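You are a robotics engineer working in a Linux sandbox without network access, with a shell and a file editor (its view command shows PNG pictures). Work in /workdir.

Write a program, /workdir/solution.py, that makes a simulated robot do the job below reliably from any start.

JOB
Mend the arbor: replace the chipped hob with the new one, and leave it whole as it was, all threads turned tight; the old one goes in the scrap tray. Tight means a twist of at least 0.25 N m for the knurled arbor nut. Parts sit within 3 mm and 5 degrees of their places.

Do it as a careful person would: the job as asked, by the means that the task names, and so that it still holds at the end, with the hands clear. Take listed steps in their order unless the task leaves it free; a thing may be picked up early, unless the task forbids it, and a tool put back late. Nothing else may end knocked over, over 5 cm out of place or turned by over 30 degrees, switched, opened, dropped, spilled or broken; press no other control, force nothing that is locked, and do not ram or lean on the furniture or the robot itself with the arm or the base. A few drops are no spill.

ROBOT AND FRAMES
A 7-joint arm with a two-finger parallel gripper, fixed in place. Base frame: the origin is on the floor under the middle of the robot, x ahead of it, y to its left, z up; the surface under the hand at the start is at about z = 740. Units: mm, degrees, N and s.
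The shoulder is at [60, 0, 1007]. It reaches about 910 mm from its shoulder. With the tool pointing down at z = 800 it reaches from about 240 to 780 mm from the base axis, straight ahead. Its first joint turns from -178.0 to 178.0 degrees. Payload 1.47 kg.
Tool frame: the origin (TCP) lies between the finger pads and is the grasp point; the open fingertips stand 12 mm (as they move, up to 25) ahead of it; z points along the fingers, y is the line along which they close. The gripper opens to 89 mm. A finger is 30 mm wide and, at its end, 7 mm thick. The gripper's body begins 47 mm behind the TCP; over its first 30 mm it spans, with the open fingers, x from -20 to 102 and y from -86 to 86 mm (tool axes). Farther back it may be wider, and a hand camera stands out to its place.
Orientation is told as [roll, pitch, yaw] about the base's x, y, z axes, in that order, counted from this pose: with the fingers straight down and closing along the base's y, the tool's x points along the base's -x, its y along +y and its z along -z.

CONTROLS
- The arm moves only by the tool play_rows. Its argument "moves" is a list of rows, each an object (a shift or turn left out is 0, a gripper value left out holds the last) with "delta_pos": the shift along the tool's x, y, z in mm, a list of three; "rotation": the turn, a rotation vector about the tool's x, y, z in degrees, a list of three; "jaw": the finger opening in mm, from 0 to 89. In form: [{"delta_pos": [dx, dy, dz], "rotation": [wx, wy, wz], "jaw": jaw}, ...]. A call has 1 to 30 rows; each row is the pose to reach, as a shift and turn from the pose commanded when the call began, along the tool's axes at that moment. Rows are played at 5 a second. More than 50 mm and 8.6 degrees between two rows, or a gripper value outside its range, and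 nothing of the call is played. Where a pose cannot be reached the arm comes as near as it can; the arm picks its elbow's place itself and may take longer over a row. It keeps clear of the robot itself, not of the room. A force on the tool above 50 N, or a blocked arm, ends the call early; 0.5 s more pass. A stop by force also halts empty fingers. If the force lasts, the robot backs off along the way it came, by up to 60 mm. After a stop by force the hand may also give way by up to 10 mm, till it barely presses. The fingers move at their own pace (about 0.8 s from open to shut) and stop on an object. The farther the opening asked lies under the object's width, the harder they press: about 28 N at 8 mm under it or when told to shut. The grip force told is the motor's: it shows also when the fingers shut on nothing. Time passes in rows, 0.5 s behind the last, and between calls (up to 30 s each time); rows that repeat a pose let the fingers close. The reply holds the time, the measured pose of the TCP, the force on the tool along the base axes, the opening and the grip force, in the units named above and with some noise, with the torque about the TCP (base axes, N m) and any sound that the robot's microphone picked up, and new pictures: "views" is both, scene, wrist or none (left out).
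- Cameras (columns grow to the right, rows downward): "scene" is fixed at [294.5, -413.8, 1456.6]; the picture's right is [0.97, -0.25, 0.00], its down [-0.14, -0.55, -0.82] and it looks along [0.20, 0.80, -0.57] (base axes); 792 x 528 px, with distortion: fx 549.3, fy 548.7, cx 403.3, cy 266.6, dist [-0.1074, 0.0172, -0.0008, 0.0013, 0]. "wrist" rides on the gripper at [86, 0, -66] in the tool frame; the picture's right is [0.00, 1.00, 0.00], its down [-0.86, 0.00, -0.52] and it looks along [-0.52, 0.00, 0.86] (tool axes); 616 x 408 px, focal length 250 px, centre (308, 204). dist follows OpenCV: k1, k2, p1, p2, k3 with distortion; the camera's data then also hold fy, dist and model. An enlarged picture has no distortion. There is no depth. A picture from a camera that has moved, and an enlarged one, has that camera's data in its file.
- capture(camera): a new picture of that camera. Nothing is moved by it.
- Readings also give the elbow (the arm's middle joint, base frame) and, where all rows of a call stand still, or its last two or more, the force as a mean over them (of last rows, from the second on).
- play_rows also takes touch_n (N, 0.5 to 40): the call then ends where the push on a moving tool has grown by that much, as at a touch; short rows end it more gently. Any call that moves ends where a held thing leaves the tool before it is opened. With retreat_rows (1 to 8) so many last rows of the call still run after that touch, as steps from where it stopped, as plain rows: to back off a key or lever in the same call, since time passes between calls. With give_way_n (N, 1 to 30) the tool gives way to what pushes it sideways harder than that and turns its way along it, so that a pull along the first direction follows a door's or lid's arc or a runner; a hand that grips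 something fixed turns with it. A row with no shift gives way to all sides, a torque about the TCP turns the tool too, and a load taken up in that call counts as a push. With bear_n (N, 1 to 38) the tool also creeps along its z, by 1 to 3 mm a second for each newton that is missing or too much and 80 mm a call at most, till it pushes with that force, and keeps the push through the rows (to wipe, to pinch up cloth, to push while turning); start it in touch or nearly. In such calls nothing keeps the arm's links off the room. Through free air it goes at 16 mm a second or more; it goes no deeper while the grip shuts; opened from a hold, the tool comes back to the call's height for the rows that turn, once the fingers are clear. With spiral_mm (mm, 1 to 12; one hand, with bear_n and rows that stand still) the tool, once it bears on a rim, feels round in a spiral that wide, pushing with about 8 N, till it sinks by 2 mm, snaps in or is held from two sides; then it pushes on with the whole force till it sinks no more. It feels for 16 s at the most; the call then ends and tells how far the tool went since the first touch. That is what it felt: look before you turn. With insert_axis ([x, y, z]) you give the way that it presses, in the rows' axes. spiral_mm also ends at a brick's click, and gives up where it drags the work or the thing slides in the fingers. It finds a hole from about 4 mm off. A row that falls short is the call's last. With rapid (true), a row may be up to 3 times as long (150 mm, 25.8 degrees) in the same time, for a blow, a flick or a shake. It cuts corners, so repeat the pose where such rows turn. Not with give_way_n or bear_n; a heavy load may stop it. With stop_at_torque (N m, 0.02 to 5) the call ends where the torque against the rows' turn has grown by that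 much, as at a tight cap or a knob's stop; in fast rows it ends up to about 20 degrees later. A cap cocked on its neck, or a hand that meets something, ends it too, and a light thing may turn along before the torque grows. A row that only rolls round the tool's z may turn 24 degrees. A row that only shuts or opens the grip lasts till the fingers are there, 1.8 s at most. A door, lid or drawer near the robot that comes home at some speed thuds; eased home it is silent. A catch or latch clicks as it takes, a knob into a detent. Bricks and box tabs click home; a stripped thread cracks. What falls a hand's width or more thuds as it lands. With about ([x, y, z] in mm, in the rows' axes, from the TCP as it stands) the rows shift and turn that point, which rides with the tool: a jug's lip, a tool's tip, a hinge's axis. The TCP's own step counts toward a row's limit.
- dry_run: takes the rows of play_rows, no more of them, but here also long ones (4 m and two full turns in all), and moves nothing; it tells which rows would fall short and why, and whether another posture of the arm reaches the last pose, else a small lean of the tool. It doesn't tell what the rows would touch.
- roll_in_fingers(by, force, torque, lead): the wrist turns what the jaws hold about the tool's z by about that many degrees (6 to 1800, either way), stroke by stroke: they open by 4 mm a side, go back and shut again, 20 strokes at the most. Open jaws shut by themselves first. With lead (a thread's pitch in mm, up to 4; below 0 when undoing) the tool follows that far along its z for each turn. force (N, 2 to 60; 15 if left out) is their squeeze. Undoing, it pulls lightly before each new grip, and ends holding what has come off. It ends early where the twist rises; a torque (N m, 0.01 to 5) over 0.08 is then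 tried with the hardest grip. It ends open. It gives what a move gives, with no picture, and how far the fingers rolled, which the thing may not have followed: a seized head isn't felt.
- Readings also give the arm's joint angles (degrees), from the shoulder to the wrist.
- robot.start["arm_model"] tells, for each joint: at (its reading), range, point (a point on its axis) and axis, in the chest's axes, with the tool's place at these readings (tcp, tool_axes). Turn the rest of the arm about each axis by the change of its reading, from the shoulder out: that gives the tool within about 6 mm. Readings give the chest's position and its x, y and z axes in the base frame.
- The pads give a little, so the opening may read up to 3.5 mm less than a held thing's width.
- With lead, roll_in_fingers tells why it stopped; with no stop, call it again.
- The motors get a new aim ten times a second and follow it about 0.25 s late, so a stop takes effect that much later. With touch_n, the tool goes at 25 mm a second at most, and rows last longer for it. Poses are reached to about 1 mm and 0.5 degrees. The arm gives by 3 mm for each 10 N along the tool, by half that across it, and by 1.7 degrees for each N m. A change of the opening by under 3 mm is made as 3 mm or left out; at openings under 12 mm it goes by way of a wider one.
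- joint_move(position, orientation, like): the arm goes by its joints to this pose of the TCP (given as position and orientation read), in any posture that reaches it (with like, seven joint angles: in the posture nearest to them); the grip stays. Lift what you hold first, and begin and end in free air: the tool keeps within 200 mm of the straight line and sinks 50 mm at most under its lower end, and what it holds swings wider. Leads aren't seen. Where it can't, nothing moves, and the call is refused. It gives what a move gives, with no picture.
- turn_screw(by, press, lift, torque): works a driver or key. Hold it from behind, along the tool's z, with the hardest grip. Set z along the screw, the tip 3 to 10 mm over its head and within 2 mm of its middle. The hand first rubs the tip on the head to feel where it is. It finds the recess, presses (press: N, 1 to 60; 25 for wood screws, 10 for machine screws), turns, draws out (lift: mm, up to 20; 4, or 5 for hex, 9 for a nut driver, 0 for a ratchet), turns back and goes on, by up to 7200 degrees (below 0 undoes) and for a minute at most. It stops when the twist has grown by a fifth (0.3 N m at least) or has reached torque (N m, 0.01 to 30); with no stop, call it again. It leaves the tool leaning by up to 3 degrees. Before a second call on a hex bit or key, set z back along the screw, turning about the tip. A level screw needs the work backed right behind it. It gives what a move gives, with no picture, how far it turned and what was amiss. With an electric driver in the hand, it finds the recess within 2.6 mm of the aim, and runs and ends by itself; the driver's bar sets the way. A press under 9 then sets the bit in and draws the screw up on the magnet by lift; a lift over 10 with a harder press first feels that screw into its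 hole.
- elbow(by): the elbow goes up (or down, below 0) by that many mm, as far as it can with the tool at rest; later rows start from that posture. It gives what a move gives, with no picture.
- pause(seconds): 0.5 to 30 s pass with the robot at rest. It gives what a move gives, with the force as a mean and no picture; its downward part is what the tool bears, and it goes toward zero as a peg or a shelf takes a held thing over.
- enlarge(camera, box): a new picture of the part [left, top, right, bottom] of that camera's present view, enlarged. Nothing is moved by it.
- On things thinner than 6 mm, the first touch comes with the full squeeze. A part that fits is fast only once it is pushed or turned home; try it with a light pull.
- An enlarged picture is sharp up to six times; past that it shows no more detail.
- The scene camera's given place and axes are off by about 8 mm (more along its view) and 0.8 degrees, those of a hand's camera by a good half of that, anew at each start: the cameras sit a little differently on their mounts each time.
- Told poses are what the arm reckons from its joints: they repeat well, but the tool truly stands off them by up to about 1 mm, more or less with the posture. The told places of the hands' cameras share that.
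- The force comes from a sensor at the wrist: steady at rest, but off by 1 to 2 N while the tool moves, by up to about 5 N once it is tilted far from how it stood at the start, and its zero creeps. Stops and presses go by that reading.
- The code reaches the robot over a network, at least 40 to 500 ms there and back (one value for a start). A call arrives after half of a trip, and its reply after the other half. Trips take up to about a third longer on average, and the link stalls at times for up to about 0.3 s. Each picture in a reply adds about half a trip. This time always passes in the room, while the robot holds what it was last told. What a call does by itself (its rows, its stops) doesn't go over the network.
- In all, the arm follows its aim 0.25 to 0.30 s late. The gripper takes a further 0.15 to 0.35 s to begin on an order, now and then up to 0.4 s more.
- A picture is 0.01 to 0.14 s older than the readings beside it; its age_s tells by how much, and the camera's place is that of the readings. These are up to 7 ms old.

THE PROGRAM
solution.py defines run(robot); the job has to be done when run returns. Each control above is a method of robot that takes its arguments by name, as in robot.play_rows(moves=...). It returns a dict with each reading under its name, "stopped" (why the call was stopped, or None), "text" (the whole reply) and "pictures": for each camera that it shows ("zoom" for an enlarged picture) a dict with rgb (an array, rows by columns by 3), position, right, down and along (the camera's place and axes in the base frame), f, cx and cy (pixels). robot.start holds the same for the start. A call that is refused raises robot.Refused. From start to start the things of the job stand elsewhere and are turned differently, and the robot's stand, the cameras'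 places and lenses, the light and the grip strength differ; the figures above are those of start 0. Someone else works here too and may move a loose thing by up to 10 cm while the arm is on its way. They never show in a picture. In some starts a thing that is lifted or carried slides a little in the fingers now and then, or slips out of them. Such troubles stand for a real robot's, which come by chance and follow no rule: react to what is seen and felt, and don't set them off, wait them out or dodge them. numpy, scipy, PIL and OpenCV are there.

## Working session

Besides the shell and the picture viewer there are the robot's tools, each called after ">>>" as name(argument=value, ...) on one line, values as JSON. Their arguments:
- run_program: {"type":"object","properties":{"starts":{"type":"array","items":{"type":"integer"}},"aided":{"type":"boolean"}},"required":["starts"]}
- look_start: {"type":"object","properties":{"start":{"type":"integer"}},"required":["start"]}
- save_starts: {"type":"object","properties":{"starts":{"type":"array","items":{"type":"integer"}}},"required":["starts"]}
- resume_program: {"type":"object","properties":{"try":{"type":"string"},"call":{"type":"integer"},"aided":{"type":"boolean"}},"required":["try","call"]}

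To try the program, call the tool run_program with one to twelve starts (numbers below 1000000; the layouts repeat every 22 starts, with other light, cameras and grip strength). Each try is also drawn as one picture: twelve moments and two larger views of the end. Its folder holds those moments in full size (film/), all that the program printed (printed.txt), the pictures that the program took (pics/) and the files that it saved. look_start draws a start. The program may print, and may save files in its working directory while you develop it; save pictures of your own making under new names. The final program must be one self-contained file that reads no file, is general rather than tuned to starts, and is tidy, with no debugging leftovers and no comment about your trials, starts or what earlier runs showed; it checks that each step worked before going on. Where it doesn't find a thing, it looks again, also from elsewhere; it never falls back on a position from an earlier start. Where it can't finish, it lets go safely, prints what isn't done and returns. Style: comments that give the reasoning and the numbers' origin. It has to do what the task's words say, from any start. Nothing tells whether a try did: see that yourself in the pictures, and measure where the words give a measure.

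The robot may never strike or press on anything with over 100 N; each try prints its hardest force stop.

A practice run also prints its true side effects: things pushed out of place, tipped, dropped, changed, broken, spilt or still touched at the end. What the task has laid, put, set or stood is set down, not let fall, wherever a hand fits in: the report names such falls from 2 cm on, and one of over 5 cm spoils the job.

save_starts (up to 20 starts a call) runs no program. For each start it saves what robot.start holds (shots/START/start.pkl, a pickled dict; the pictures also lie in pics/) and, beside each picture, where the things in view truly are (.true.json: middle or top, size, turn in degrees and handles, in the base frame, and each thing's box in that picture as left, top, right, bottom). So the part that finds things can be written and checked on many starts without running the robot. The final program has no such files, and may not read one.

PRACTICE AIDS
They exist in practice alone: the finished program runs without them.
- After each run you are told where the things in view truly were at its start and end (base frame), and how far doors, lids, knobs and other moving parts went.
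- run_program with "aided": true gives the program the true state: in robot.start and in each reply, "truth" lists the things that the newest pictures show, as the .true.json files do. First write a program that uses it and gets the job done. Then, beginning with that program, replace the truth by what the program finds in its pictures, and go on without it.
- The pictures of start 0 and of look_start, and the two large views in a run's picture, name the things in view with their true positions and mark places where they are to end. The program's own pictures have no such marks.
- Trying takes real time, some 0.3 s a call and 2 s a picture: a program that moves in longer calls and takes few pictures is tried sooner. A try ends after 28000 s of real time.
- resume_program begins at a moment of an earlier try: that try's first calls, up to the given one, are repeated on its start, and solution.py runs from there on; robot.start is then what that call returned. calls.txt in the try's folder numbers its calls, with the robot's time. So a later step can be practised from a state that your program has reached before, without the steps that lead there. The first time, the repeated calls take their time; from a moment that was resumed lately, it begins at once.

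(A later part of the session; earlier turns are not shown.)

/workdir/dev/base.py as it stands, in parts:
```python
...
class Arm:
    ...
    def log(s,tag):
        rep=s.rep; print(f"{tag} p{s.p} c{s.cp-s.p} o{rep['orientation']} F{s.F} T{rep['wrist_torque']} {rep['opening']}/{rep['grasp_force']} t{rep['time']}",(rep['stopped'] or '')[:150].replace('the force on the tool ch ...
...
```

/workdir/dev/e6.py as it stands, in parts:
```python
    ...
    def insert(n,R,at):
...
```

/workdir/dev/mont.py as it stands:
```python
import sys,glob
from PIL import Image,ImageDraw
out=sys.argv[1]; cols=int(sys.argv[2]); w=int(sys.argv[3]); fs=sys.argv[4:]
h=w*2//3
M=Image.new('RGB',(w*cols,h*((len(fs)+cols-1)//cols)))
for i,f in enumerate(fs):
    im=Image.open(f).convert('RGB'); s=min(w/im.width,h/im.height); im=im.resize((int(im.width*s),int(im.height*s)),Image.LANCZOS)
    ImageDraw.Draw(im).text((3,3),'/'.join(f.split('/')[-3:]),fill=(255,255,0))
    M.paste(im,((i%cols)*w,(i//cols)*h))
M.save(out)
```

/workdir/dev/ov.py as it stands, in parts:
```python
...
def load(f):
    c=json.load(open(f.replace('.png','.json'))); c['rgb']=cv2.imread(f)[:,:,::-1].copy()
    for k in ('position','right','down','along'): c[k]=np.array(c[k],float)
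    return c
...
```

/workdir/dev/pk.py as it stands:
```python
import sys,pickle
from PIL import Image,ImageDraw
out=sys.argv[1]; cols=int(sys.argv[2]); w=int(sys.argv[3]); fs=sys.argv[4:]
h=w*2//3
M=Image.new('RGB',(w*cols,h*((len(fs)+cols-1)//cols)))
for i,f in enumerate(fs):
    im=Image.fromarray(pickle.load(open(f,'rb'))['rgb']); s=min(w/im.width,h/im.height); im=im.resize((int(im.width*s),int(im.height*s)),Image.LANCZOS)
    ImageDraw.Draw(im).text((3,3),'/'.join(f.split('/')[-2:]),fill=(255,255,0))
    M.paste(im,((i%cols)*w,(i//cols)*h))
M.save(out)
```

```bash
cd /workdir && grep -v "undo\|do up" runs/008_start1/printed.txt | cut -c1-190 | tail -n 135
```

```text
off p[ 616.6 -235.7  976.2] c[ 0.5 -0.1 -0.2] o[0.1, -0.1, -59.0] F[ 0.  -0.2 -1.1] T[0.03, 0.0, -0.01] 37.6/24.2 t84.2 
over p[ 443.5 -100.6  779.7] c[0.4 0.4 0.2] o[-0.2, 0.0, 157.2] F[ 0.1  0.1 -1.2] T[-0.01, 0.03, -0.01] 37.6/24.6 t90.0 
set p[ 443.9 -100.6  765.7] c[0. 0. 0.] o[-0.1, 0.0, 157.2] F[-0.4 -0.1  0.5] T[-0.05, 0.04, -0.01] 37.6/24.6 t92.1 stopped in row 7: touch
      T milling arbor ([617.0, -236.0, 838.0], -81.0, 0)
grip medium spacing ring p[ 617.4 -235.8  937.2] c[-0.  -0.1 -0.4] o[0.0, 0.1, 156.8] F[-0.6  0.   0.1] T[0.0, -0.11, 0.0] 35.7/25.2 t104.3 
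lift p[ 616.7 -236.4  971. ] c[ 0.3  0.4 -0.5] o[0.0, 0.1, 156.7] F[ 0.1 -0.1 -0.6] T[0.03, 0.02, 0.0] 35.7/24.6 t106.4 
over p[ 442.8 -420.3  779.9] c[0.8 0.2 0.4] o[0.0, 0.1, 156.8] F[-0.3  0.  -0.5] T[0.01, -0.05, 0.0] 35.7/24.7 t110.3 
set p[ 444.3 -420.6  767.4] c[0. 0. 0.] o[0.0, 0.1, 156.8] F[-0.1 -0.3  0.4] T[0.07, -0.01, 0.01] 35.7/25.2 t112.3 stopped in row 7: touch
      T milling arbor ([617.0, -236.0, 838.0], -81.0, 0)
grip running bush p[ 616.6 -235.7  909.4] c[ 0.6 -0.3  0. ] o[0.0, -0.1, 157.1] F[0.3 0.  0.2] T[0.02, 0.04, 0.0] 47.7/26.3 t125.5 
lift p[ 616.9 -235.8  972.8] c[ 0.1 -0.2  0.2] o[0.1, -0.1, 157.1] F[-0.4  0.  -3.3] T[0.0, -0.06, -0.01] 47.7/26.4 t128.8 
over p[ 367.5 -283.6  783.4] c[ 0.4 -0.3 -0.3] o[0.1, -0.1, 157.2] F[ 0.   0.3 -3.2] T[-0.01, 0.0, 0.0] 47.7/26.5 t132.7 
set p[ 368.1 -283.8  769.3] c[0. 0. 0.] o[0.0, -0.1, 157.2] F[-0.2 -0.1 -2.9] T[0.03, -0.04, 0.0] 47.7/26.1 t134.8 stopped in row 7: touch
      T milling arbor ([617.0, -236.0, 838.0], -81.0, 0)
grip long spacing ring p[ 616.9 -236.1  893.6] c[ 0.1  0.  -0. ] o[-0.1, -0.1, 156.7] F[-0.3  0.1  0.4] T[0.06, -0.07, -0.01] 35.7/26.2 t146.8 
lift p[ 616.7 -236.3  979.6] c[ 0.3  0.3 -0.1] o[-0.1, -0.1, 156.7] F[-0.3  0.1 -0.6] T[0.0, -0.04, 0.0] 35.7/27.1 t151.1 
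over p[433.1 -20.6 788.8] c[-0.8  0.4  0.5] o[0.0, 0.1, 156.6] F[-0.2 -0.1 -0.9] T[0.01, -0.03, 0.0] 35.7/27.3 t155.1 
set p[433.1 -20.5 775.5] c[0. 0. 0.] o[0.0, 0.1, 156.6] F[-0.4 -0.1  0.9] T[0.02, 0.0, 0.0] 35.7/26.3 t157.1 stopped in row 7: touch
[10.2, 8.6, -35.7, 132.6, -15.1, -7.9, 19.6]
grip old p[ 613.7 -233.5  850.2] c[-0.  -0.8  0.1] o[0.3, 48.1, 153.3] F[-0.4 -0.4  0.5] T[0.08, 0.04, 0.04] 53.1/26.9 t172.9 
lift p[ 613.8 -234.   948.8] c[-0.1 -0.3  0. ] o[0.3, 47.9, 153.3] F[-2.7 -1.6 -4.4] T[0.04, 0.03, 0.04] 53.1/26.6 t177.6 
lift p[ 614.4 -233.3  978.1] c[-0.7 -1.   0.2] o[0.3, 48.0, 153.4] F[ 0.   0.  -3.1] T[0.04, 0.06, 0.0] 53.1/26.8 t179.5 
MISMATCH p[ 563.2 -447.2  978.7] c[-2.  -1.3 -0.4] o[-0.3, 47.9, 138.2] F[ 0.5  0.4 -3.5] T[0.0, 0.05, -0.05] 53.1/27.0 t181.4 
[564.0, -451.0, 755.0] [ 564. -451.  744.]
set p[ 560.2 -450.1  785.9] c[1.  1.6 0. ] o[-0.2, 47.9, 138.2] F[ 0.1  0.1 -3.6] T[0.03, 0.02, -0.01] 53.1/27.2 t187.5 
set p[ 560.3 -449.7  776.5] c[0. 0. 0.] o[0.0, 48.1, 138.3] F[-0.6  0.2 -1.5] T[0.07, -0.02, 0.07] 53.1/27.2 t189.1 stopped in row 3: touch
[-43.6, 45.0, 2.1, 114.3, 1.4, -27.3, -2.6]
[-42.5, 18.0, 0.8, 116.7, 1.9, -2.8, -2.1]
      T hob ([629.0, -46.0, 772.0], -33.0, 0)
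      T hob ([629.0, -46.0, 772.0], -33.0, 0)
grip new p[628.6 -45.5 787.7] c[ 0.3 -0.5  0.1] o[0.1, 0.1, -104.7] F[-0.5 -0.1  0.2] T[0.05, -0.17, -0.02] 53.1/27.6 t207.8 
lift p[629.7 -45.3 975. ] c[-0.5 -0.5  0. ] o[0.1, 0.1, -104.7] F[-0.2 -0.1 -3.2] T[0.02, -0.04, -0.01] 53.1/28.0 t209.6 
over p[ 444.  -207.9  791.2] c[ 0.  -0.1 -0.8] o[0.1, 0.1, 115.4] F[ 0.1  0.2 -3.7] T[-0.03, 0.0, -0.01] 53.1/27.7 t216.0 
set p[ 443.9 -207.5  775.7] c[0. 0. 0.] o[0.1, 0.0, 115.4] F[-0.3  0.  -2.4] T[0.02, -0.03, 0.0] 53.1/28.1 t218.0 stopped in row 7: touch
      T hob ([443.0, -206.0, 760.0], -173.0, 0)
[-37.4, 30.7, 10.1, 161.8, 4.0, -60.2, -5.8]
grip new p[ 439.  -204.4  773.4] c[ 0.6  0.2 -0.1] o[0.0, 47.8, 151.2] F[ 0.1 -0.2  0.2] T[0.04, -0.02, 0.03] 53.1/27.8 t226.7 
lift p[ 438.5 -204.3  984.8] c[0.8 0.  0.1] o[0.0, 47.8, 151.1] F[-0.2  0.4 -3.6] T[-0.01, 0.02, -0.02] 53.1/27.7 t228.5 
INSERT hob err [1.4 0.1 0. ] dang 2.9
hover hob p[ 614.8 -234.8  977.3] c[-0.1  0.7 -0.3] o[-0.2, 48.0, 155.7] F[ 0.1 -0.2 -3.9] T[0.03, 0.03, 0.01] 53.1/27.8 t232.3 
      T hob ([619.0, -236.0, 964.0], -168.0, 0)
down p[ 614.1 -235.4  968.3] c[0. 0. 0.] o[-0.2, 48.0, 155.6] F[-0.3 -0.3 -4.1] T[0.04, -0.01, 0.02] 53.1/28.1 t234.2 stopped in row 4: touch
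   bottom 935.0
press p[ 614.7 -234.6  965.4] c[-0.6 -0.8 -0.1] o[-0.2, 47.9, 155.6] F[ 0.   0.3 -4. ] T[0.0, 0.02, -0.02] 53.1/27.8 t235.3 
down p[ 614.  -234.1  955. ] c[0. 0. 0.] o[-0.2, 47.8, 155.7] F[-1.8  0.7 -3.7] T[0.05, 0.08, 0.0] 53.1/27.7 t236.7 stopped in row 4: touch
   bottom 921.7
press p[ 614.  -234.3  953. ] c[ 0.   0.2 -1. ] o[-0.2, 47.8, 155.7] F[-3.2  1.3 -3.2] T[0.08, 0.19, -0.01] 53.1/27.5 t237.8 
down p[ 614.  -234.2  952.8] c[0. 0. 0.] o[-0.1, 48.0, 155.7] F[-1.9  0.3 -3.7] T[0.06, 0.04, 0.04] 53.1/27.3 t238.8 stopped in row 2: touch
   bottom 919.5
press p[ 613.3 -234.   949.3] c[ 0.7 -0.2  0.5] o[-0.2, 47.8, 155.7] F[-4.   1.6 -2.3] T[0.06, 0.13, 0.0] 53.1/27.6 t239.9 
down p[ 613.5 -233.8  947.6] c[0. 0. 0.] o[-0.2, 47.9, 155.7] F[-1.5  0.7 -5.4] T[0.01, -0.01, 0.05] 53.1/27.4 t241.1 stopped in row 3: touch
   bottom 914.3
press p[ 613.4 -233.8  947.4] c[ 0.1  0.  -2.8] o[-0.2, 48.0, 155.7] F[-4.6  2.2 -0.9] T[0.05, 0.13, -0.03] 53.1/27.6 t242.2 
yield p[ 613.4 -233.8  947.2] c[-1.1  0.6 -2.6] o[-0.2, 48.1, 155.7] F[-2.   0.7 -0.7] T[0.04, 0.02, 0.01] 53.1/27.7 t243.2 
wig-1.0 p[ 613.5 -233.9  947.1] c[-1.1  0.8 -2.5] o[-0.2, 48.1, 154.6] F[-1.6  0.4  0.3] T[0.02, 0.0, 0.0] 53.1/27.6 t244.1 
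wig-2.0 p[ 613.5 -233.7  946.8] c[-1.1  0.7 -2.2] o[0.1, 48.3, 154.2] F[-1.2  0.6  0.7] T[-0.03, -0.01, -0.04] 53.1/27.7 t245.0 
wig-3.0 p[ 613.2 -233.7  946.1] c[-0.7  0.7 -1.5] o[0.1, 48.3, 153.2] F[-0.9  0.3  0.5] T[-0.02, -0.03, -0.03] 53.1/27.8 t245.9 
down p[ 613.4 -233.4  944.8] c[0. 0. 0.] o[0.1, 48.1, 153.2] F[ 0.7 -0.7 -4.1] T[0.01, 0.05, -0.02] 53.1/27.4 t246.9 stopped in row 2: touch
   bottom 911.5
press p[ 613.1 -233.4  942.5] c[ 0.3  0.  -0.7] o[0.1, 48.2, 153.2] F[-1.   0.4 -4.1] T[0.0, 0.02, -0.02] 53.1/27.6 t248.0 
down p[ 613.5 -233.7  850.9] c[0. 0. 0.] o[0.1, 48.2, 153.2] F[-0.8  0.2 -3.4] T[0.05, 0.04, 0.01] 53.1/27.6 t252.8 stopped in row 19: touch
   bottom 817.6
open p[ 613.5 -233.7  850.9] c[0. 0. 0.] o[0.1, 48.2, 153.2] F[-0.6  0.3 -0.8] T[0.01, 0.01, -0.01] 72.9/0.1 t254.2 
      T hob ([618.0, -236.0, 838.0], -171.0, 0)
      T long spacing ring ([434.0, -21.0, 751.0], -170.0, 0)
grip long spacing ring p[433.9 -21.6 775.5] c[-0.1  0.4 -0. ] o[0.1, 0.1, 156.9] F[0.  0.2 0.6] T[-0.03, 0.02, -0.02] 35.7/26.0 t264.2 
lift p[434.2 -21.4 981.4] c[-0.3  0.1  0.1] o[-0.1, -0.1, 157.0] F[ 0.4  0.2 -0.7] T[-0.03, 0.06, -0.01] 35.7/26.0 t265.9 
INSERT long spacing ring err [-0.6 -2.7  0. ] dang 5.3
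hover long spacing ring p[ 616.2 -239.3  979.6] c[ 0.2  0.9 -0.1] o[-0.1, 0.2, 161.1] F[-0.2  0.2 -0.4] T[-0.02, -0.02, -0.01] 35.7/26.5 t269.7 
      T long spacing ring ([616.0, -239.0, 955.0], -166.0, 0)
down p[ 617.6 -236.5  958.5] c[0. 0. 0.] o[-0.3, 0.2, 161.4] F[ 2.8  2.3 -1.6] T[0.09, -0.1, -0.02] 35.7/25.8 t272.0 stopped in row 6: touch
   bottom 923.0
press p[ 617.9 -236.8  957.8] c[-0.3  0.3 -2.3] o[-0.3, -0.2, 161.5] F[2.1 4.2 0.8] T[0.07, -0.08, -0.02] 35.7/26.2 t273.1 
yield p[ 618.1 -236.7  957.2] c[ 0.1  1.2 -1.7] o[-0.2, -0.2, 161.5] F[1.7 3.  0.4] T[0.08, -0.07, -0.02] 35.7/26.2 t274.2 
wig-1.0 p[ 618.  -236.7  956.8] c[ 0.2  1.2 -1.3] o[-0.2, -0.2, 160.5] F[1.5 3.1 0.5] T[0.02, -0.07, -0.01] 35.7/26.0 t275.1 
wig-2.0 p[ 618.2 -236.7  956.8] c[-0.   1.2 -1.3] o[0.0, -0.2, 159.6] F[ 2.1  3.  -0.4] T[0.08, -0.05, -0.01] 35.7/26.9 t275.9 
wig-3.0 p[ 618.1 -236.9  956.4] c[ 0.1  1.3 -0.9] o[-0.2, -0.1, 158.7] F[2.1 3.  0. ] T[0.09, -0.05, -0.01] 35.7/25.9 t276.8 
down p[ 618.1 -236.4  948.2] c[0. 0. 0.] o[-0.4, 0.0, 158.7] F[ 3.1  2.4 -2.4] T[0.02, -0.02, -0.07] 35.7/26.2 t278.2 stopped in row 4: touch
   bottom 912.7
press p[ 618.1 -236.4  948.2] c[ 0.  0. -3.] o[-0.1, 0.0, 158.2] F[1.8 3.5 1.3] T[0.04, -0.01, -0.05] 35.7/26.0 t279.3 
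yield p[ 618.2 -236.3  947.7] c[ 0.4  0.7 -2.5] o[-0.1, -0.1, 158.2] F[1.4 2.8 1.1] T[0.0, 0.02, -0.04] 35.7/25.8 t280.3 
wig-1.0 p[ 618.2 -236.4  946.2] c[ 0.4  0.8 -1. ] o[-0.3, -0.1, 157.4] F[ 1.8  2.2 -0.3] T[0.04, -0.03, -0.01] 35.7/26.3 t281.2 
down p[ 617.9 -236.2  932.6] c[0. 0. 0.] o[-0.3, 0.1, 157.3] F[ 2.2  2.1 -2.4] T[0.01, -0.09, -0.07] 35.7/26.5 t282.8 stopped in row 5: touch
   bottom 897.1
press p[ 618.  -236.1  932.5] c[-0.1 -0.1 -2.9] o[0.0, 0.1, 157.3] F[1.3 2.4 0.1] T[0.04, -0.04, -0.05] 35.7/26.6 t283.9 
yield p[ 618.1 -236.1  931.2] c[ 0.2  0.5 -1.6] o[0.1, 0.0, 157.2] F[ 0.4  1.2 -0.2] T[0.01, -0.05, -0.02] 35.7/26.4 t284.9 
down p[ 617.9 -236.2  893.3] c[0. 0. 0.] o[0.1, 0.1, 157.2] F[0.2 1.8 0.6] T[-0.01, -0.03, -0.03] 35.7/25.8 t287.7 stopped in row 9: touch
   bottom 857.8
open p[ 617.7 -236.6  893.5] c[ 0.2  0.4 -0.2] o[0.1, 0.1, 157.2] F[-0.1  0.6  0.5] T[-0.01, -0.03, -0.01] 56.1/0.1 t289.0 
      T long spacing ring ([617.0, -236.0, 869.0], -169.0, 0)
      T running bush ([369.0, -284.0, 755.0], -171.0, 0)
grip running bush p[ 368.4 -284.3  769.4] c[ 0.7  0.5 -0.3] o[0.0, -0.2, 157.2] F[-0.4  0.7  0.7] T[-0.01, 0.0, -0.02] 47.7/25.4 t297.4 
lift p[ 368.4 -284.3  974.5] c[0.5 0.3 0.4] o[0.0, -0.3, 157.2] F[ 0.  -0.1 -3.1] T[0.02, 0.01, -0.02] 47.7/26.2 t299.2 
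INSERT running bush err [-1.3 -0.6  0. ] dang -0.8
hover running bush p[ 616.  -236.5  972.4] c[-0.4 -0.   0.2] o[0.0, 0.0, 156.0] F[-0.3  0.4 -3.4] T[-0.06, -0.03, -0.01] 47.7/26.0 t302.9 
      T running bush ([616.0, -236.0, 958.0], -172.0, 0)
down p[ 617.  -235.8  944. ] c[0. 0. 0.] o[-0.1, 0.1, 156.0] F[ 2.2  1.2 -3.2] T[-0.01, -0.05, -0.01] 47.7/26.5 t305.5 stopped in row 8: touch
   bottom 915.0
press p[ 616.8 -235.7  942.8] c[ 0.2 -0.1 -1.8] o[-0.1, 0.3, 156.0] F[ 3.5  0.9 -2.2] T[-0.04, -0.08, -0.01] 47.7/25.8 t306.6 
yield p[ 617.  -235.9  941.8] c[ 1.   0.2 -0.8] o[-0.1, 0.1, 156.0] F[ 2.3  1.3 -3. ] T[0.0, -0.05, 0.0] 47.7/26.4 t307.7 
wig1.0 p[ 617.  -236.   941.7] c[ 0.9  0.3 -0.7] o[-0.2, 0.1, 157.1] F[ 2.2  1.8 -2.5] T[0.0, -0.02, -0.02] 47.7/26.2 t308.6 
down p[ 616.9 -236.   909.5] c[0. 0. 0.] o[-0.1, 0.1, 157.0] F[ 0.2  1.6 -2.1] T[-0.05, -0.08, 0.0] 47.7/26.0 t311.1 stopped in row 8: touch
   bottom 880.5
open p[ 616.4 -237.   909.4] c[0.5 1.  0.1] o[-0.1, 0.1, 157.0] F[-0.1  0.7 -0.2] T[-0.05, 0.0, -0.01] 67.6/0.1 t312.4 
      T running bush ([618.0, -236.0, 895.0], -171.0, 0)
      T medium spacing ring ([444.0, -420.0, 748.0], -171.0, 0)
grip medium spacing ring p[ 443.7 -419.3  766.9] c[ 0.5 -0.5 -0.6] o[-0.1, -0.1, 157.0] F[-0.   0.2  0.3] T[0.0, 0.0, -0.01] 35.7/26.6 t321.2 
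lift p[ 443.9 -419.8  973.3] c[ 0.2  0.  -0.6] o[-0.1, -0.1, 156.9] F[-0.3  0.2 -0.3] T[-0.02, -0.04, -0.01] 35.7/26.7 t323.0 
INSERT medium spacing ring err [ 0.7 -0.3  0. ] dang -2.2
hover medium spacing ring p[ 617.7 -236.1  970.9] c[ 0.1 -0.4 -0. ] o[0.1, -0.3, 154.6] F[-0.1  0.  -0.9] T[0.0, -0.01, -0.01] 35.7/26.3 t326.7 
      T medium spacing ring ([618.0, -236.0, 952.0], -173.0, 0)
down p[ 617.8 -236.3  936.7] c[0. 0. 0.] o[0.1, -0.3, 154.6] F[-0.3  0.5  0.7] T[-0.04, -0.03, -0.01] 35.7/26.6 t329.6 stopped in row 8: touch
   bottom 910.2
open p[ 617.8 -236.3  936.7] c[0. 0. 0.] o[0.1, -0.3, 154.6] F[-0.2  0.3  0.5] T[-0.05, 0.0, -0.01] 56.1/0.0 t331.1 
      T medium spacing ring ([618.0, -236.0, 918.0], -173.0, 0)
      T knurled arbor nut ([443.0, -100.0, 750.0], -107.0, 0)
grip knurled arbor nut p[442.7 -99.7 765.5] c[ 0.2 -0.2  0.3] o[-0.2, 0.0, 157.0] F[0.  0.4 0.2] T[-0.05, 0.04, -0.01] 37.6/25.4 t338.6 
lift p[443.  -99.8 971.5] c[-0.  -0.1  0.4] o[-0.2, -0.1, 157.0] F[-0.5  0.3 -1. ] T[-0.03, -0.07, -0.01] 37.6/25.4 t340.3 
nut down p[ 617.8 -236.4  958.9] c[0. 0. 0.] o[0.0, 0.1, -37.9] F[-0.3 -0.2  0.6] T[-0.05, 0.0, -0.03] 37.6/25.6 t347.2 stopped in row 7: touch
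      T knurled arbor nut ([618.0, -236.0, 943.0], 58.0, 0)
press p[ 617.8 -236.4  958.9] c[ 0.   0.  -1.5] o[0.0, 0.0, -37.9] F[ 2.3 -1.1  1. ] T[-0.05, 0.03, -0.01] 37.6/25.4 t348.5 
   | joint angles: [-31.3, 27.7, 11.0, 82.9, -5.5, 69.8, 39.5] ; joints allow a turn about the tool's z of: [140.0, -230.0] ; stopped in row 11: the torque grew by the amount asked; the comm
      T knurled arbor nut ([618.0, -236.0, 936.0], 45.0, 0)
back p[ 617.4 -235.9  950.3] c[ 0.  -0.2  0. ] o[0.1, 0.2, -178.9] F[1.5 0.  0.4] T[-0.14, -0.02, -0.09] 36.8/22.2 t398.6 
tight p[ 617.5 -235.9  950.3] c[-0.1 -0.2  0. ] o[0.0, 0.2, 178.9] F[ 0.2 -0.2  0.2] T[0.04, 0.05, 0.43] 36.3/22.3 t399.7 
tight p[ 617.5 -236.   950.3] c[-0.1 -0.1  0. ] o[0.0, 0.2, 176.2] F[0.8 0.1 0.3] T[0.0, -0.11, 0.41] 36.3/27.5 t400.8 
tight p[ 617.5 -236.   950.3] c[-0.1 -0.1  0. ] o[0.0, 0.2, 173.2] F[ 0.1 -0.5  0. ] T[0.06, 0.02, 0.56] 36.8/27.7 t401.9 
open p[ 617.5 -236.   950.4] c[-0.1 -0.1 -0.1] o[0.0, 0.2, 172.1] F[0.2 0.1 0.2] T[-0.06, 0.05, -0.01] 56.1/0.2 t403.1 
      T knurled arbor nut ([618.0, -236.0, 936.0], 39.0, 0)
      T milling arbor ([618.0, -236.0, 838.0], -81.0, 0)
grip p[ 617.6 -236.   950.4] c[-0.2 -0.1 -0.1] o[0.0, 0.2, 172.1] F[0.3 0.4 0.5] T[0.03, 0.14, 0.08] 36.8/22.8 t405.0 
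loosen p[ 617.6 -236.   950.4] c[-0.2 -0.1 -0.1] o[0.0, 0.2, 172.5] F[0.6 0.7 0.5] T[-0.06, 0.06, -0.37] 36.8/22.8 t405.9 
loosen p[ 617.6 -236.   950.4] c[-0.2 -0.1 -0.1] o[0.0, 0.2, 173.4] F[0.5 0.5 0.3] T[-0.01, 0.04, -0.43] 36.8/22.4 t406.8 
loosen p[ 617.6 -236.   950.4] c[-0.2 -0.1 -0.1] o[0.0, 0.2, 174.1] F[0.1 0.9 0.2] T[-0.09, 0.03, -0.47] 36.8/22.6 t407.7 
      T knurled arbor nut ([618.0, -236.0, 936.0], 39.0, 0)
```

```bash
cd /workdir && python dev/pk.py pics/a.png 3 616 runs/008_start{0,2,8,13}/v_*tray.pkl runs/008_start{0,2}/v_*survey.pkl; python dev/mont.py pics/b.png 2 900 shots/0/pics/000_scene.png shots/15/pics/000_scene.png shots/17/pics/000_scene.png shots/19/pics/000_scene.png
```

```text
(no output)
```

View /workdir/pics/a.png

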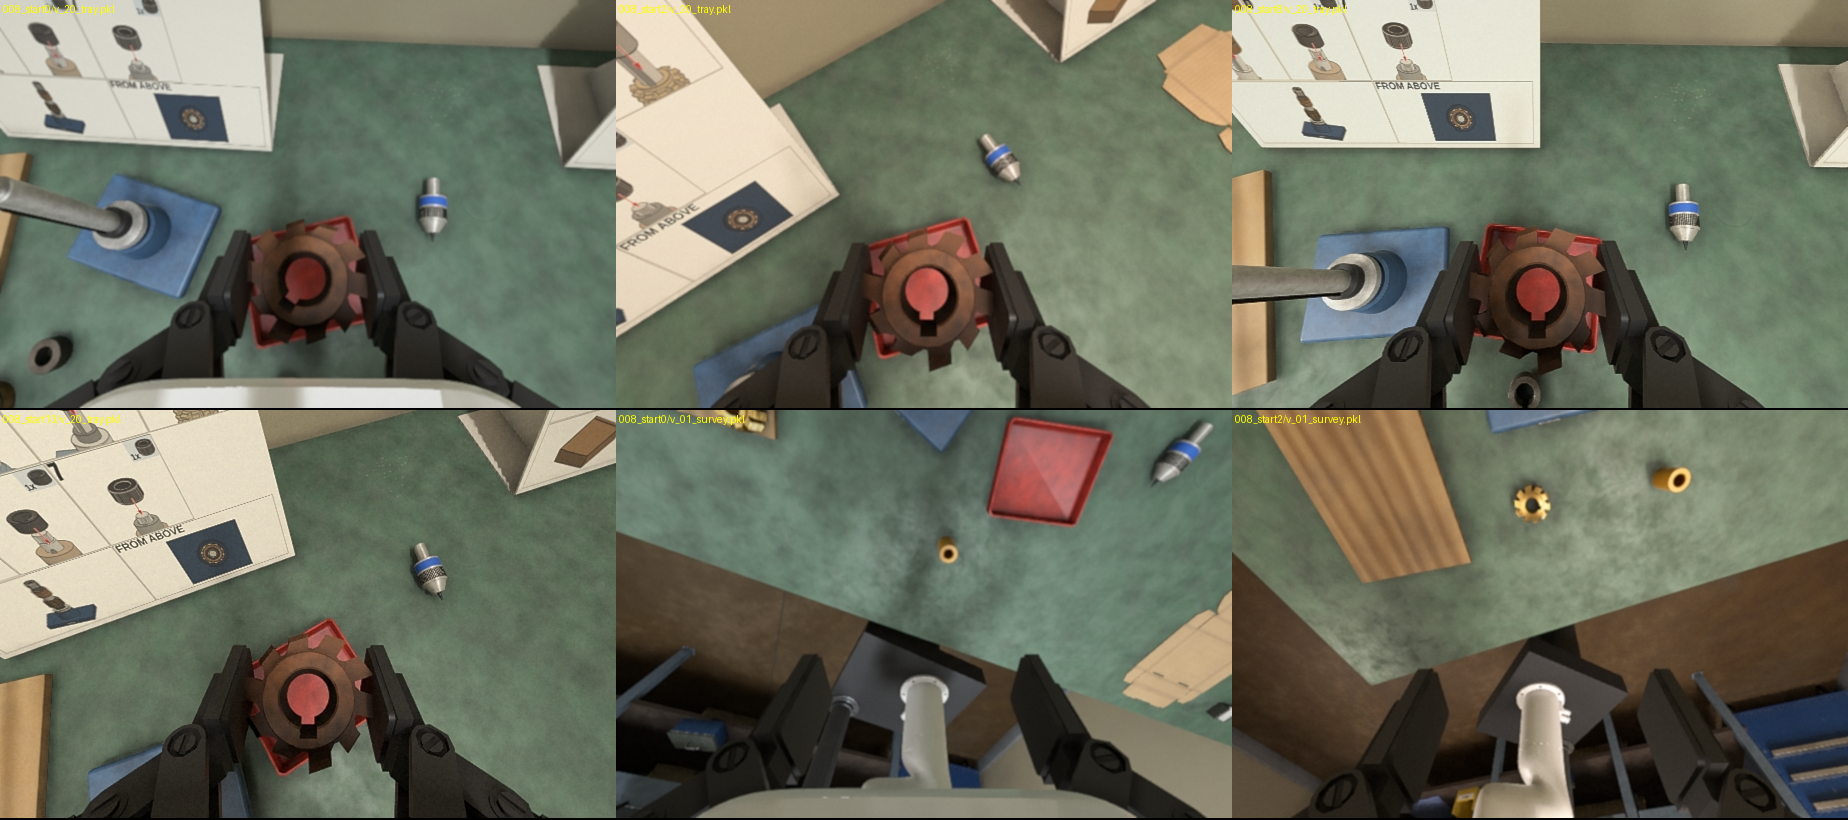

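View /workdir/pics/b.png

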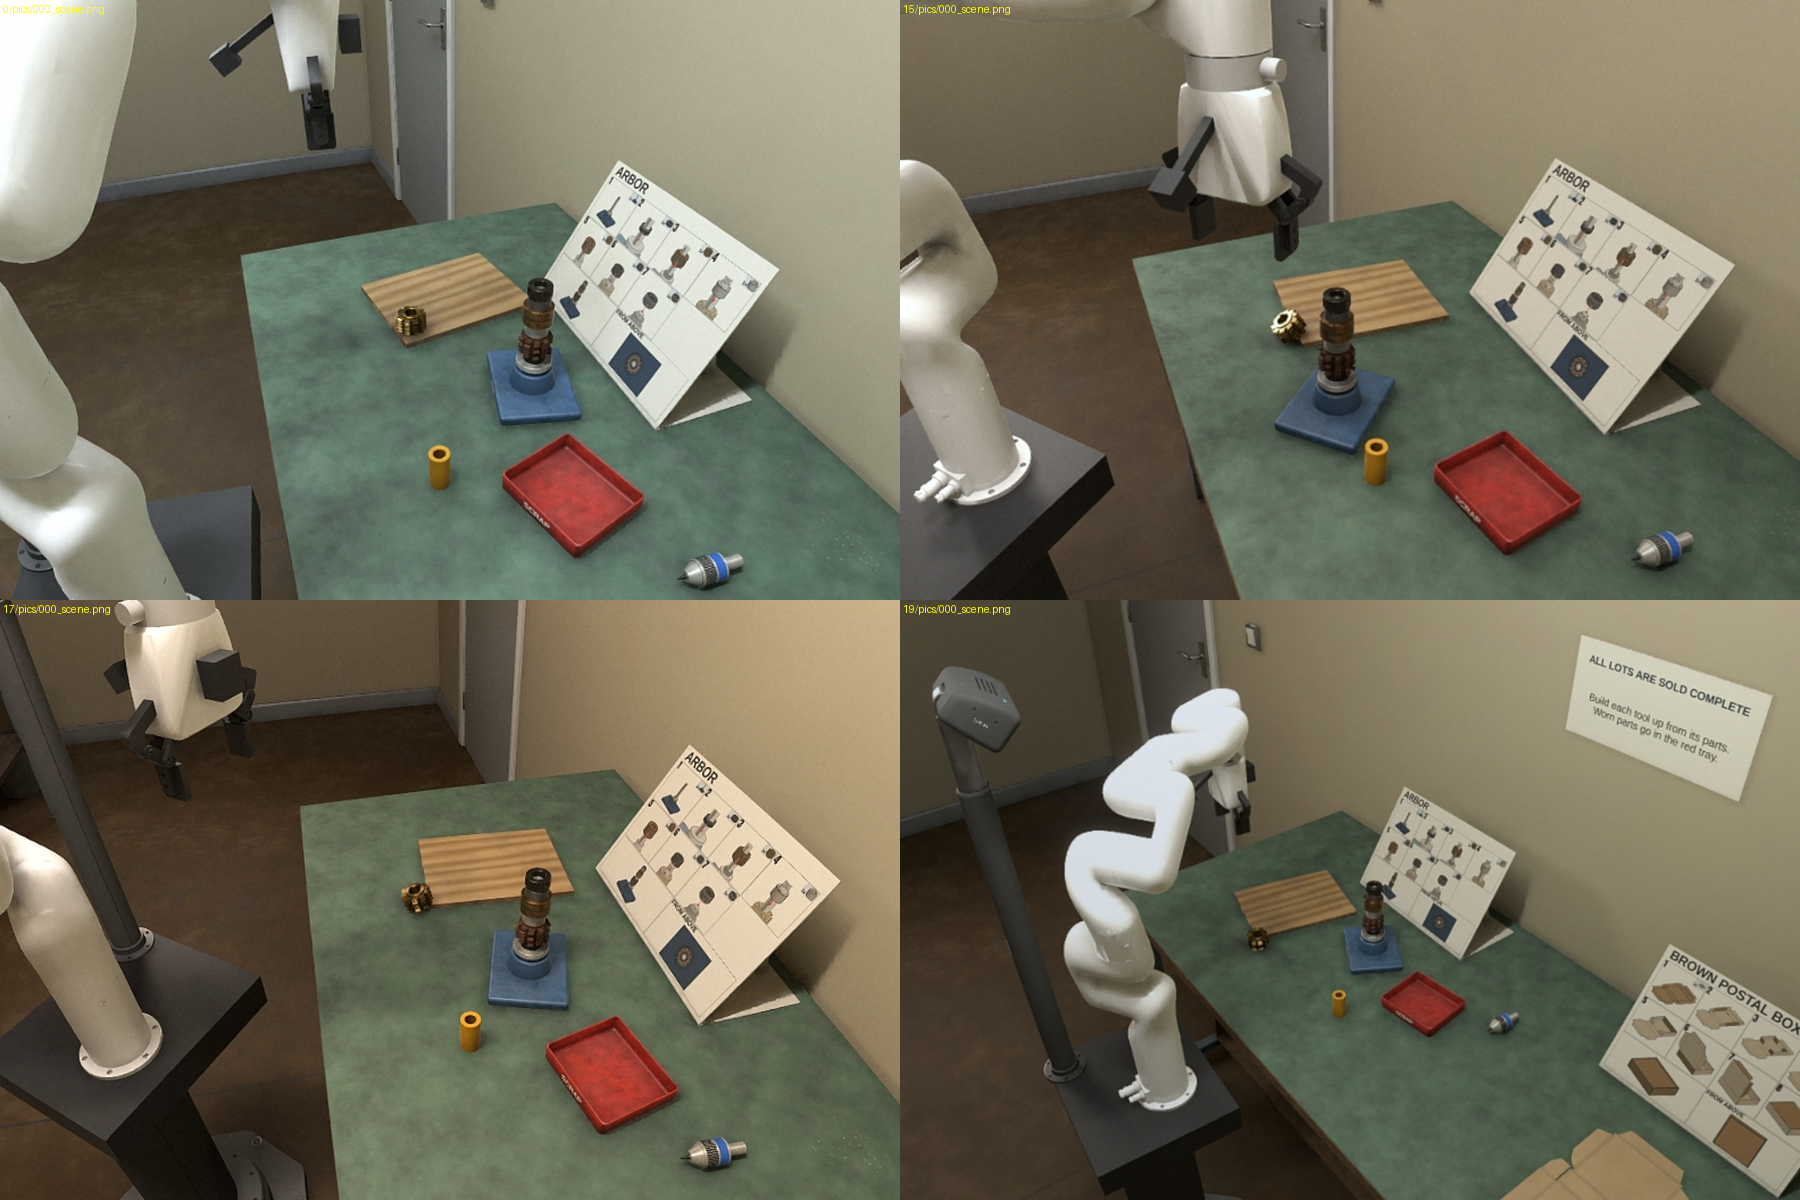

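```bash
cd /workdir && grep -n "^\[\|MISM\|ABORT\|joint" runs/008_start6/printed.txt | cut -c1-200 | head -30; for s in 0 2 8 13; do echo $s; grep "^\[" runs/008_start$s/printed.txt | cut -c1-100; done; python - <<'E'
import pickle
st=pickle.load(open('shots/0/start.pkl','rb'))
print(st['arm_model']); print(st.keys()); print({k:v for k,v in st['pictures']['scene'].items() if k!='rgb'}); print({k:v for k,v in st['pictures']['wrist'].items() if k!='rgb'})
for s in range(40):
    st=pickle.load(open(f'shots/{s}/start.pkl','rb')); w=st['pictures']['wrist']; print(s,w['f'],w.get('dist'),w['rgb'].shape[:2],end='; ')
E
```

```text
4:[-103.5, -44.3, 122.9, 74.4, 36.6, 80.3, -19.2]
28:MISMATCH p[533.5 404.2 973.3] c[-0.5  1.8 -1.3] o[0.1, 0.0, -139.6] F[0.  0.1 0.4] T[-0.02, 0.0, 0.0] 55.5/0.0 t158.1 
34:[-92.9, -15.0, 137.4, 127.1, 27.5, -4.9, -11.6]
38:[669.0, 225.0, 755.0] [669. 225. 744.]
41:[-120.3, -47.5, 141.2, 105.1, 141.5, 16.9, -115.0]
42:[-111.7, -21.4, 134.9, 114.6, 74.0, 6.4, -59.2]
50:[-112.6, -33.9, 153.9, 158.8, -9.6, -58.9, 16.6]
88:MISMATCH p[484.5 323.7 981.3] c[48.4 82.2  0.3] o[-0.1, 0.3, -136.4] F[-0.2  0.6 -0.5] T[-0.1, -0.02, 0.0] 35.5/26.4 t300.0 
89:MISMATCH p[484.1 325.  982.5] c[48.8 80.9 -3. ] o[-0.1, 0.3, -136.4] F[-0.1  0.5 -0.9] T[-0.08, -0.02, 0.0] 35.5/27.1 t301.0 
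95:   | mean force: [-0.14, 0.51, 0.2] ; joint angles: [-125.4, -55.3, 137.0, 57.0, -144.9, -78.5, 155.3] ; joints allow a turn about the tool's z of: [30.0, -340.0] ; heard: thud
96:MISMATCH p[485.2 324.9 975.9] c[33.1 56.7 -0.9] o[0.0, 0.4, -136.4] F[0.  0.4 0.3] T[-0.06, 0.0, 0.0] 55.9/0.1 t310.5 
102:MISMATCH p[426.2 391.3 973.2] c[106.7  14.7   1.9] o[-0.2, 0.4, -137.9] F[-0.3  0.4 -3.4] T[-0.07, -0.03, 0.01] 48.1/26.3 t324.2 
103:MISMATCH p[430.2 390.9 973.1] c[102.7  15.1  -0.1] o[-0.2, 0.4, -137.9] F[ 0.1  0.3 -3.1] T[-0.05, 0.0, 0.0] 48.1/26.2 t325.2 
109:   | mean force: [-0.13, 0.58, -0.6] ; joint angles: [-116.9, -57.0, 134.1, 52.6, -142.3, -81.9, 165.9] ; joints allow a turn about the tool's z of: [10.0, -350.0] ; heard: thud
110:MISMATCH p[432.  390.3 974.5] c[70.1 11.1  0.5] o[-0.1, 0.8, -137.9] F[-0.1  0.6  0.3] T[-0.08, -0.02, 0.0] 67.7/0.0 t334.2 
116:MISMATCH p[550.3 221.  972.5] c[-15.5 186.7   0.1] o[-0.1, 0.3, -140.0] F[-0.2  0.4 -0.3] T[-0.08, -0.02, 0.0] 35.5/26.1 t345.1 
117:MISMATCH p[547.3 229.1 971. ] c[-12.5 178.6  -0.5] o[-0.1, 0.2, -139.9] F[ 0.   0.8 -0.4] T[-0.11, 0.01, 0.0] 35.5/26.2 t346.1 
0
[33.2, 35.7, -5.3, 69.7, 3.2, 74.7, -1.7]
[44.3, 13.3, -15.2, 125.1, -3.8, -5.8, 7.8]
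[593.0, 89.0, 755.0] [593.  89. 744.]
[-5.3, 34.7, 18.0, 143.2, 9.8, -45.3, -14.2]
[2.6, -5.2, 6.5, 146.5, -3.9, -9.1, 4.1]
[10.4, 34.0, 26.0, 155.2, 9.3, -55.2, -17.6]
[('milling arbor', [616.0, 318.0, 838.0], -99.0, 0), ('short spacing ring', [616.0, 318.0, 812.0], 1
2
[-68.3, 40.7, 12.4, 62.3, -8.3, 77.8, 3.9]
[-80.3, 16.8, 24.5, 117.0, 46.2, 0.4, -56.1]
[241.0, -726.0, 755.0] [ 241. -726.  744.]
[-79.7, 54.1, 9.7, 93.9, 23.6, -17.3, -27.0]
[-64.2, 31.1, -11.4, 96.4, 25.1, 5.6, -19.2]
[-80.9, 31.9, 8.8, 153.2, 3.7, -53.2, -6.0]
[('milling arbor', [379.0, -574.0, 838.0], -140.0, 0), ('short spacing ring', [379.0, -574.0, 812.0]
8
[35.7, 34.6, -15.0, 72.5, 9.0, 74.1, -5.0]
[38.1, 12.2, -16.6, 118.7, -66.4, 6.2, 76.3]
[652.0, 74.0, 755.0] [652.  74. 744.]
[24.9, 40.1, -22.4, 131.2, -14.6, -38.8, 22.3]
[3.6, 5.2, -1.0, 133.4, -25.8, -7.4, 22.6]
[53.1, 33.0, -20.3, 153.7, -7.7, -53.4, 14.0]
[('milling arbor', [631.0, 273.0, 838.0], -79.0, 0), ('short spacing ring', [631.0, 273.0, 812.0], -
13
[25.6, 2.2, -20.7, 117.2, 0.9, 60.7, -0.8]
[3.9, -16.1, 0.0, 158.9, -4.3, -10.6, 3.5]
[616.0, -140.0, 755.0] [ 616. -140.  744.]
[-8.9, 35.9, -6.7, 136.6, -4.2, -40.4, 6.3]
[-10.4, 1.0, -5.2, 139.4, -7.2, -8.4, 6.4]
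[-81.9, 54.8, 59.0, 149.9, 26.4, -61.6, -53.1]
[('milling arbor', [534.0, 43.0, 838.0], -85.0, 0), ('short spacing ring', [534.0, 43.0, 812.0], -17
{'at': [49.89, -5.03, 1.24, 82.11, 0.07, 103.0, -128.9], 'range': [[-175.0, 175.0], [-116.0, 118.0], [-175.0, 175.0], [-3.0, 181.0], [-175.0, 175.0], [-95.0, 178.0], [-175.0, 175.0]], 'point': [[60.0, 0.0, 0.0], [60.0, 0.0, 0.0], [43.4, -19.7, 291.9], [76.3, 21.1, 296.5], [274.6, 267.7, 448.6], [274.6, 267.7, 448.6], [322.3, 326.7, 351.5]], 'axis': [[0.0, 0.0, 1.0], [-0.7648, 0.6442, 0.0], [-0.0565, -0.0671, 0.9961], [-0.7786, 0.6275, -0.0019], [0.6113, 0.7591, 0.2237], [-0.7788, 0.6273, -0.0007], [-0.0002, -0.0015, -1.0]], 'slides': [False, False, False, False, False, False, False], 'tcp': [322.3, 326.5, 201.7], 'tool_axes': [[-1.0, -0.0007, 0.0002], [-0.0007, 1.0, -0.0015], [-0.0002, -0.0015, -1.0]]}
dict_keys(['stopped', 'text', 'time', 'position', 'orientation', 'force', 'wrist_torque', 'opening', 'grasp_force', 'joint angles', 'elbow', 'chest position', 'chest axes', 'pictures', 'arm_model'])
{'position': array([ 294.5, -413.8, 1456.6]), 'right': array([ 0.9691, -0.2467,  0.    ]), 'down': array([-0.1411, -0.5542, -0.8203]), 'along': array([ 0.2024,  0.795 , -0.5719]), 'f': 549.3, 'cx': 403.3, 'cy': 266.6, 'fy': 548.7, 'dist': array([-0.1074,  0.0172, -0.0008,  0.0013,  0.    ]), 'model': 'radial', 'age_s': 0.046}
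{'position': array([ 236.1,  326.6, 1274.5]), 'right': array([-0.0015,  1.    , -0.0012]), 'down': array([0.8562, 0.0019, 0.5165]), 'along': array([ 5.165e-01, -2.000e-04, -8.562e-01]), 'f': 250.0, 'cx': 308.0, 'cy': 204.0, 'age_s': 0.027}
0 250.0 None (408, 616); 1 250.0 None (408, 616); 2 250.0 None (408, 616); 3 250.0 None (408, 616); 4 250.0 None (408, 616); 5 250.0 None (408, 616); 6 250.0 None (408, 616); 7 250.0 None (408, 616); 8 250.0 None (408, 616); 9 250.0 None (408, 616); 10 250.0 None (408, 616); 11 250.0 None (408, 616); 12 250.0 None (408, 616); 13 250.0 None (408, 616); 14 250.0 None (408, 616); 15 250.0 None (408, 616); 16 250.0 None (408, 616); 17 250.0 None (408, 616); 18 250.0 None (408, 616); 19 250.0 None (408, 616); 20 250.0 None (408, 616); 21 250.0 None (408, 616); 22 250.0 None (408, 616); 23 250.0 None (408, 616); 24 250.0 None (408, 616); 25 250.0 None (408, 616); 26 250.0 None (408, 616); 27 250.0 None (408, 616); 28 250.0 None (408, 616); 29 250.0 None (408, 616); 30 250.0 None (408, 616); 31 250.0 None (408, 616); 32 250.0 None (408, 616); 33 250.0 None (408, 616); 34 250.0 None (408, 616); 35 250.0 None (408, 616); 36 250.0 None (408, 616); 37 250.0 None (408, 616); 38 250.0 None (408, 616); 39 250.0 None (408, 616); 
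```

```bash
cd /workdir && python - <<'E'
import pickle,numpy as np
for s in range(24):
    st=pickle.load(open(f'shots/{s}/start.pkl','rb')); print(s,st['joint angles'],np.round(st['position']),st['orientation'][2],np.round(st['pictures']['scene']['position']))
E
```

```text
0 [49.9, -5.0, 1.2, 82.1, 0.1, 103.0, -128.9] [ 322.  326. 1209.] 0.0 [ 294. -414. 1457.]
1 [91.0, -37.3, -47.3, 98.2, -27.7, 107.0, -138.4] [ 413.   79. 1181.] -0.1 [ 201. -796. 1500.]
2 [-84.9, -40.5, 40.6, 109.3, 25.6, 102.4, 134.1] [ 379.  -98. 1151.] 0.0 [-424. -634. 1483.]
3 [38.7, -5.7, 0.1, 90.7, 0.0, 95.0, -141.1] [ 398.  272. 1165.] -0.1 [ 186. -621. 1166.]
4 [74.0, -31.6, -33.4, 110.6, -16.9, 96.4, -137.5] [ 371.  140. 1144.] 0.2 [  303. -1055.  1670.]
5 [-103.3, -41.6, 43.1, 99.2, 29.1, 111.1, 123.0] [ 367. -138. 1191.] 0.0 [ 246.  802. 1631.]
6 [-100.5, -46.5, 43.1, 91.7, 35.2, 120.6, 132.0] [ 389.  -45. 1218.] 0.0 [ 495. -688. 1750.]
7 [72.6, -47.2, -29.3, 108.3, -22.9, 113.2, -137.7] [ 318.   39. 1193.] 0.0 [ 606. -596. 1737.]
8 [62.4, -47.3, -27.9, 112.8, -21.5, 109.7, -145.2] [ 319.   17. 1176.] 0.3 [ 210. -439. 1331.]
9 [17.0, 4.1, 16.4, 80.6, -1.2, 95.4, -146.7] [ 468.  258. 1158.] 0.0 [ 821. -880. 1910.]
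10 [-98.7, -47.2, 42.9, 89.4, 36.5, 123.0, 135.5] [ 391.  -16. 1226.] 0.0 [ 585.  970. 1120.]
11 [47.2, -4.9, 0.7, 86.6, 0.1, 98.4, -132.1] [ 348.  320. 1183.] 0.0 [ 639. -343. 1417.]
12 [-95.6, -48.6, 42.6, 89.8, 37.6, 123.6, 138.8] [ 392.   10. 1224.] 0.0 [ 110. -788. 1455.]
13 [67.2, -40.5, -38.5, 113.6, -24.4, 99.4, -148.2] [ 387.   25. 1135.] 0.0 [-237.  663. 1592.]
14 [96.4, -38.4, -42.9, 93.1, -27.6, 114.3, -131.9] [ 379.   97. 1217.] 0.0 [ 774. -365. 1220.]
15 [-68.2, -13.9, -0.3, 105.7, -0.1, 88.3, 111.5] [ 206. -373. 1124.] 0.0 [-276. -726. 1424.]
16 [72.6, -25.9, -33.7, 92.4, -14.8, 108.8, -143.2] [ 375.  115. 1226.] -0.1 [ 440. -617. 1283.]
17 [64.0, -36.0, -20.7, 102.4, -12.9, 111.4, -137.8] [ 302.  107. 1221.] 0.0 [ 777. -309. 1518.]
18 [63.9, -16.0, 1.4, 96.7, 0.4, 99.4, -114.7] [ 212.  338. 1188.] 0.0 [ -31. -643. 1672.]
19 [37.7, -10.5, 0.5, 97.6, 0.1, 92.9, -141.8] [ 384.  255. 1152.] -0.1 [ -189. -1039.  1950.]
20 [60.6, -39.7, -19.7, 112.5, -12.9, 105.1, -138.3] [ 303.  106. 1180.] 0.0 [-872.  744. 1826.]
21 [49.0, -1.4, 2.3, 79.7, 0.0, 101.7, -128.7] [ 335.  344. 1200.] 0.0 [ 589. -241. 1437.]
22 [-80.3, -46.7, 44.8, 113.2, 31.5, 101.9, 141.1] [ 400.  -27. 1123.] 0.0 [  67. -844. 1169.]
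23 [-29.7, -20.1, -11.3, 103.0, -3.9, 96.7, 139.1] [ 314. -253. 1170.] 0.0 [  48. -795. 1388.]
```

```bash
cd /workdir && cat > dev/v0.py <<'E'
import numpy as np, cv2, pickle, glob
from scipy.spatial.transform import Rotation as Rot
from scipy.optimize import least_squares
from scipy.ndimage import map_coordinates
np.set_printoptions(precision=2,suppress=True,linewidth=200)
def rv(v): return Rot.from_rotvec(v,degrees=True).as_matrix()
class View:
    def __init__(s,pic):
        s.pic=pic; s.rgb=pic['rgb']; s.log=np.log(cv2.GaussianBlur(s.rgb.astype(np.float32),(0,0),0.7)+10)
        s.p0=np.array(pic['position']); s.A0=np.stack([pic['right'],pic['down'],pic['along']],1); s.f=pic['f']; s.c=np.array([pic['cx'],pic['cy']]); s.mount(np.zeros(6))
    def mount(s,m): s.p=s.p0+s.A0@m[:3]; s.A=s.A0@rv(m[3:]); return s
    def proj(s,P):
        d=(P-s.p)@s.A; return s.c+s.f*d[...,:2]/d[...,2:]
    def sample(s,P,img=None):
        uv=s.proj(P).astype(np.float32); return cv2.remap(s.log if img is None else img,uv[...,0],uv[...,1],cv2.INTER_CUBIC,borderMode=cv2.BORDER_REPLICATE)
def ortho(v,C,half,res,img=None):
    t=np.arange(-half,half+1e-6,res); X,Y=np.meshgrid(t,t); P=C+np.stack([X,Y,0*X],-1); return P,v.sample(P,img)
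def scan(v,C,radii,half=12,res=0.25):
    P,I=ortho(v,C,half+max(radii)+2,res); I=cv2.GaussianBlur(I,(0,0),1.0)
    gx=cv2.Sobel(I,-1,1,0)/8; gy=cv2.Sobel(I,-1,0,1)/8
    xx,yy,xy=(gx*gx).mean(2),(gy*gy).mean(2),(gx*gy).mean(2); n=xx+yy+0.02**2
    k=int(max(radii)/res+3); t=np.arange(-k,k+1)*res; X,Y=np.meshgrid(t,t); r=np.hypot(X,Y); ph=np.arctan2(Y,X)
    w=sum(np.exp(-.5*((r-q)/res)**2)/q for q in radii); w/=w.sum()
    S=cv2.filter2D((xx-yy)/n,-1,w*np.cos(2*ph))+cv2.filter2D(2*xy/n,-1,w*np.sin(2*ph))
    S[:k]=S[-k:]=0; S[:,:k]=S[:,-k:]=0
    i=np.unravel_index(S.argmax(),S.shape); return P[i],S[i]
def load(run,name): return [View(pickle.load(open(f,'rb'))) for f in sorted(glob.glob(f'runs/{run}/v_*_{name}.pkl'))]
def tr(v,name):
    for t in v.pic['truth'] or []:
        if t['name']==name and 'centre' in t: return t
E
cat > dev/t1.py <<'E'
import sys; sys.path.insert(0,'dev')
from v0 import *
from PIL import Image
rows=[]
for run in ['008_start0','008_start1','008_start2','008_start6','008_start8','008_start13']:
    row=[]
    vs=load(run,'cal?'); A=np.array(tr(load(run,'survey')[0],'milling arbor')['centre']); A[2]=946
    for v in vs:
        best=max(((scan(v,A+[0,0,dz],[10.2,18.8])) for dz in range(-8,9,1)),key=lambda x:x[1]); print(run,best[0]-A,round(best[1],2),round(v.f))
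        row.append(ortho(v,best[0],24,0.15,v.rgb)[1])
    rows.append(np.hstack(row))
im=np.vstack(rows); Image.fromarray((255*(im/255.)**0.6).astype(np.uint8)).save('pics/a.png')
E
python dev/t1.py
```

```text
008_start0 [-2.55  0.7  -8.  ] 0.83 815
008_start0 [-1.8 -1.3 -8. ] 0.69 655
008_start0 [-0.3   1.45 -8.  ] 0.8 654
008_start0 [-1.55  1.45 -8.  ] 0.74 836
008_start0 [ 2.95  4.2  -6.  ] 0.84 857
008_start1 [-2.05 -0.05  3.  ] 0.83 811
008_start1 [-0.3  -2.55  0.  ] 0.75 653
008_start1 [0.2  1.95 2.  ] 0.83 654
008_start1 [-1.55  0.7   1.  ] 0.79 832
008_start1 [-2.05  0.45  1.  ] 0.83 860
008_start2 [-2.05 -0.3   2.  ] 0.83 819
008_start2 [-1.8  -2.55 -2.  ] 0.75 650
008_start2 [-0.55  0.95  1.  ] 0.86 650
008_start2 [-2.05 -0.3  -1.  ] 0.79 829
008_start2 [-2.05 -0.8  -1.  ] 0.82 850
008_start6 [4.7  0.45 5.  ] 0.72 815
008_start6 [-0.05  5.7   2.  ] 0.79 650
008_start6 [ 1.45 -5.05  3.  ] 0.84 650
008_start6 [4.95 1.95 2.  ] 0.81 828
008_start6 [ 2.45 -0.8   6.  ] 0.86 857
008_start8 [-1.05  3.45  2.  ] 0.8 811
008_start8 [-3.05  2.45  3.  ] 0.74 653
008_start8 [0.7 0.7 3. ] 0.79 650
008_start8 [-0.8  2.7  1. ] 0.73 829
008_start8 [-2.05  2.45  4.  ] 0.84 856
008_start13 [ 0.95 -0.55 -1.  ] 0.82 806
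008_start13 [-0.05  0.2  -4.  ] 0.76 650
008_start13 [ 0.2  -2.05 -2.  ] 0.84 653
008_start13 [ 0.45 -0.3  -5.  ] 0.81 828
008_start13 [ 1.95 -0.3   0.  ] 0.86 856
```

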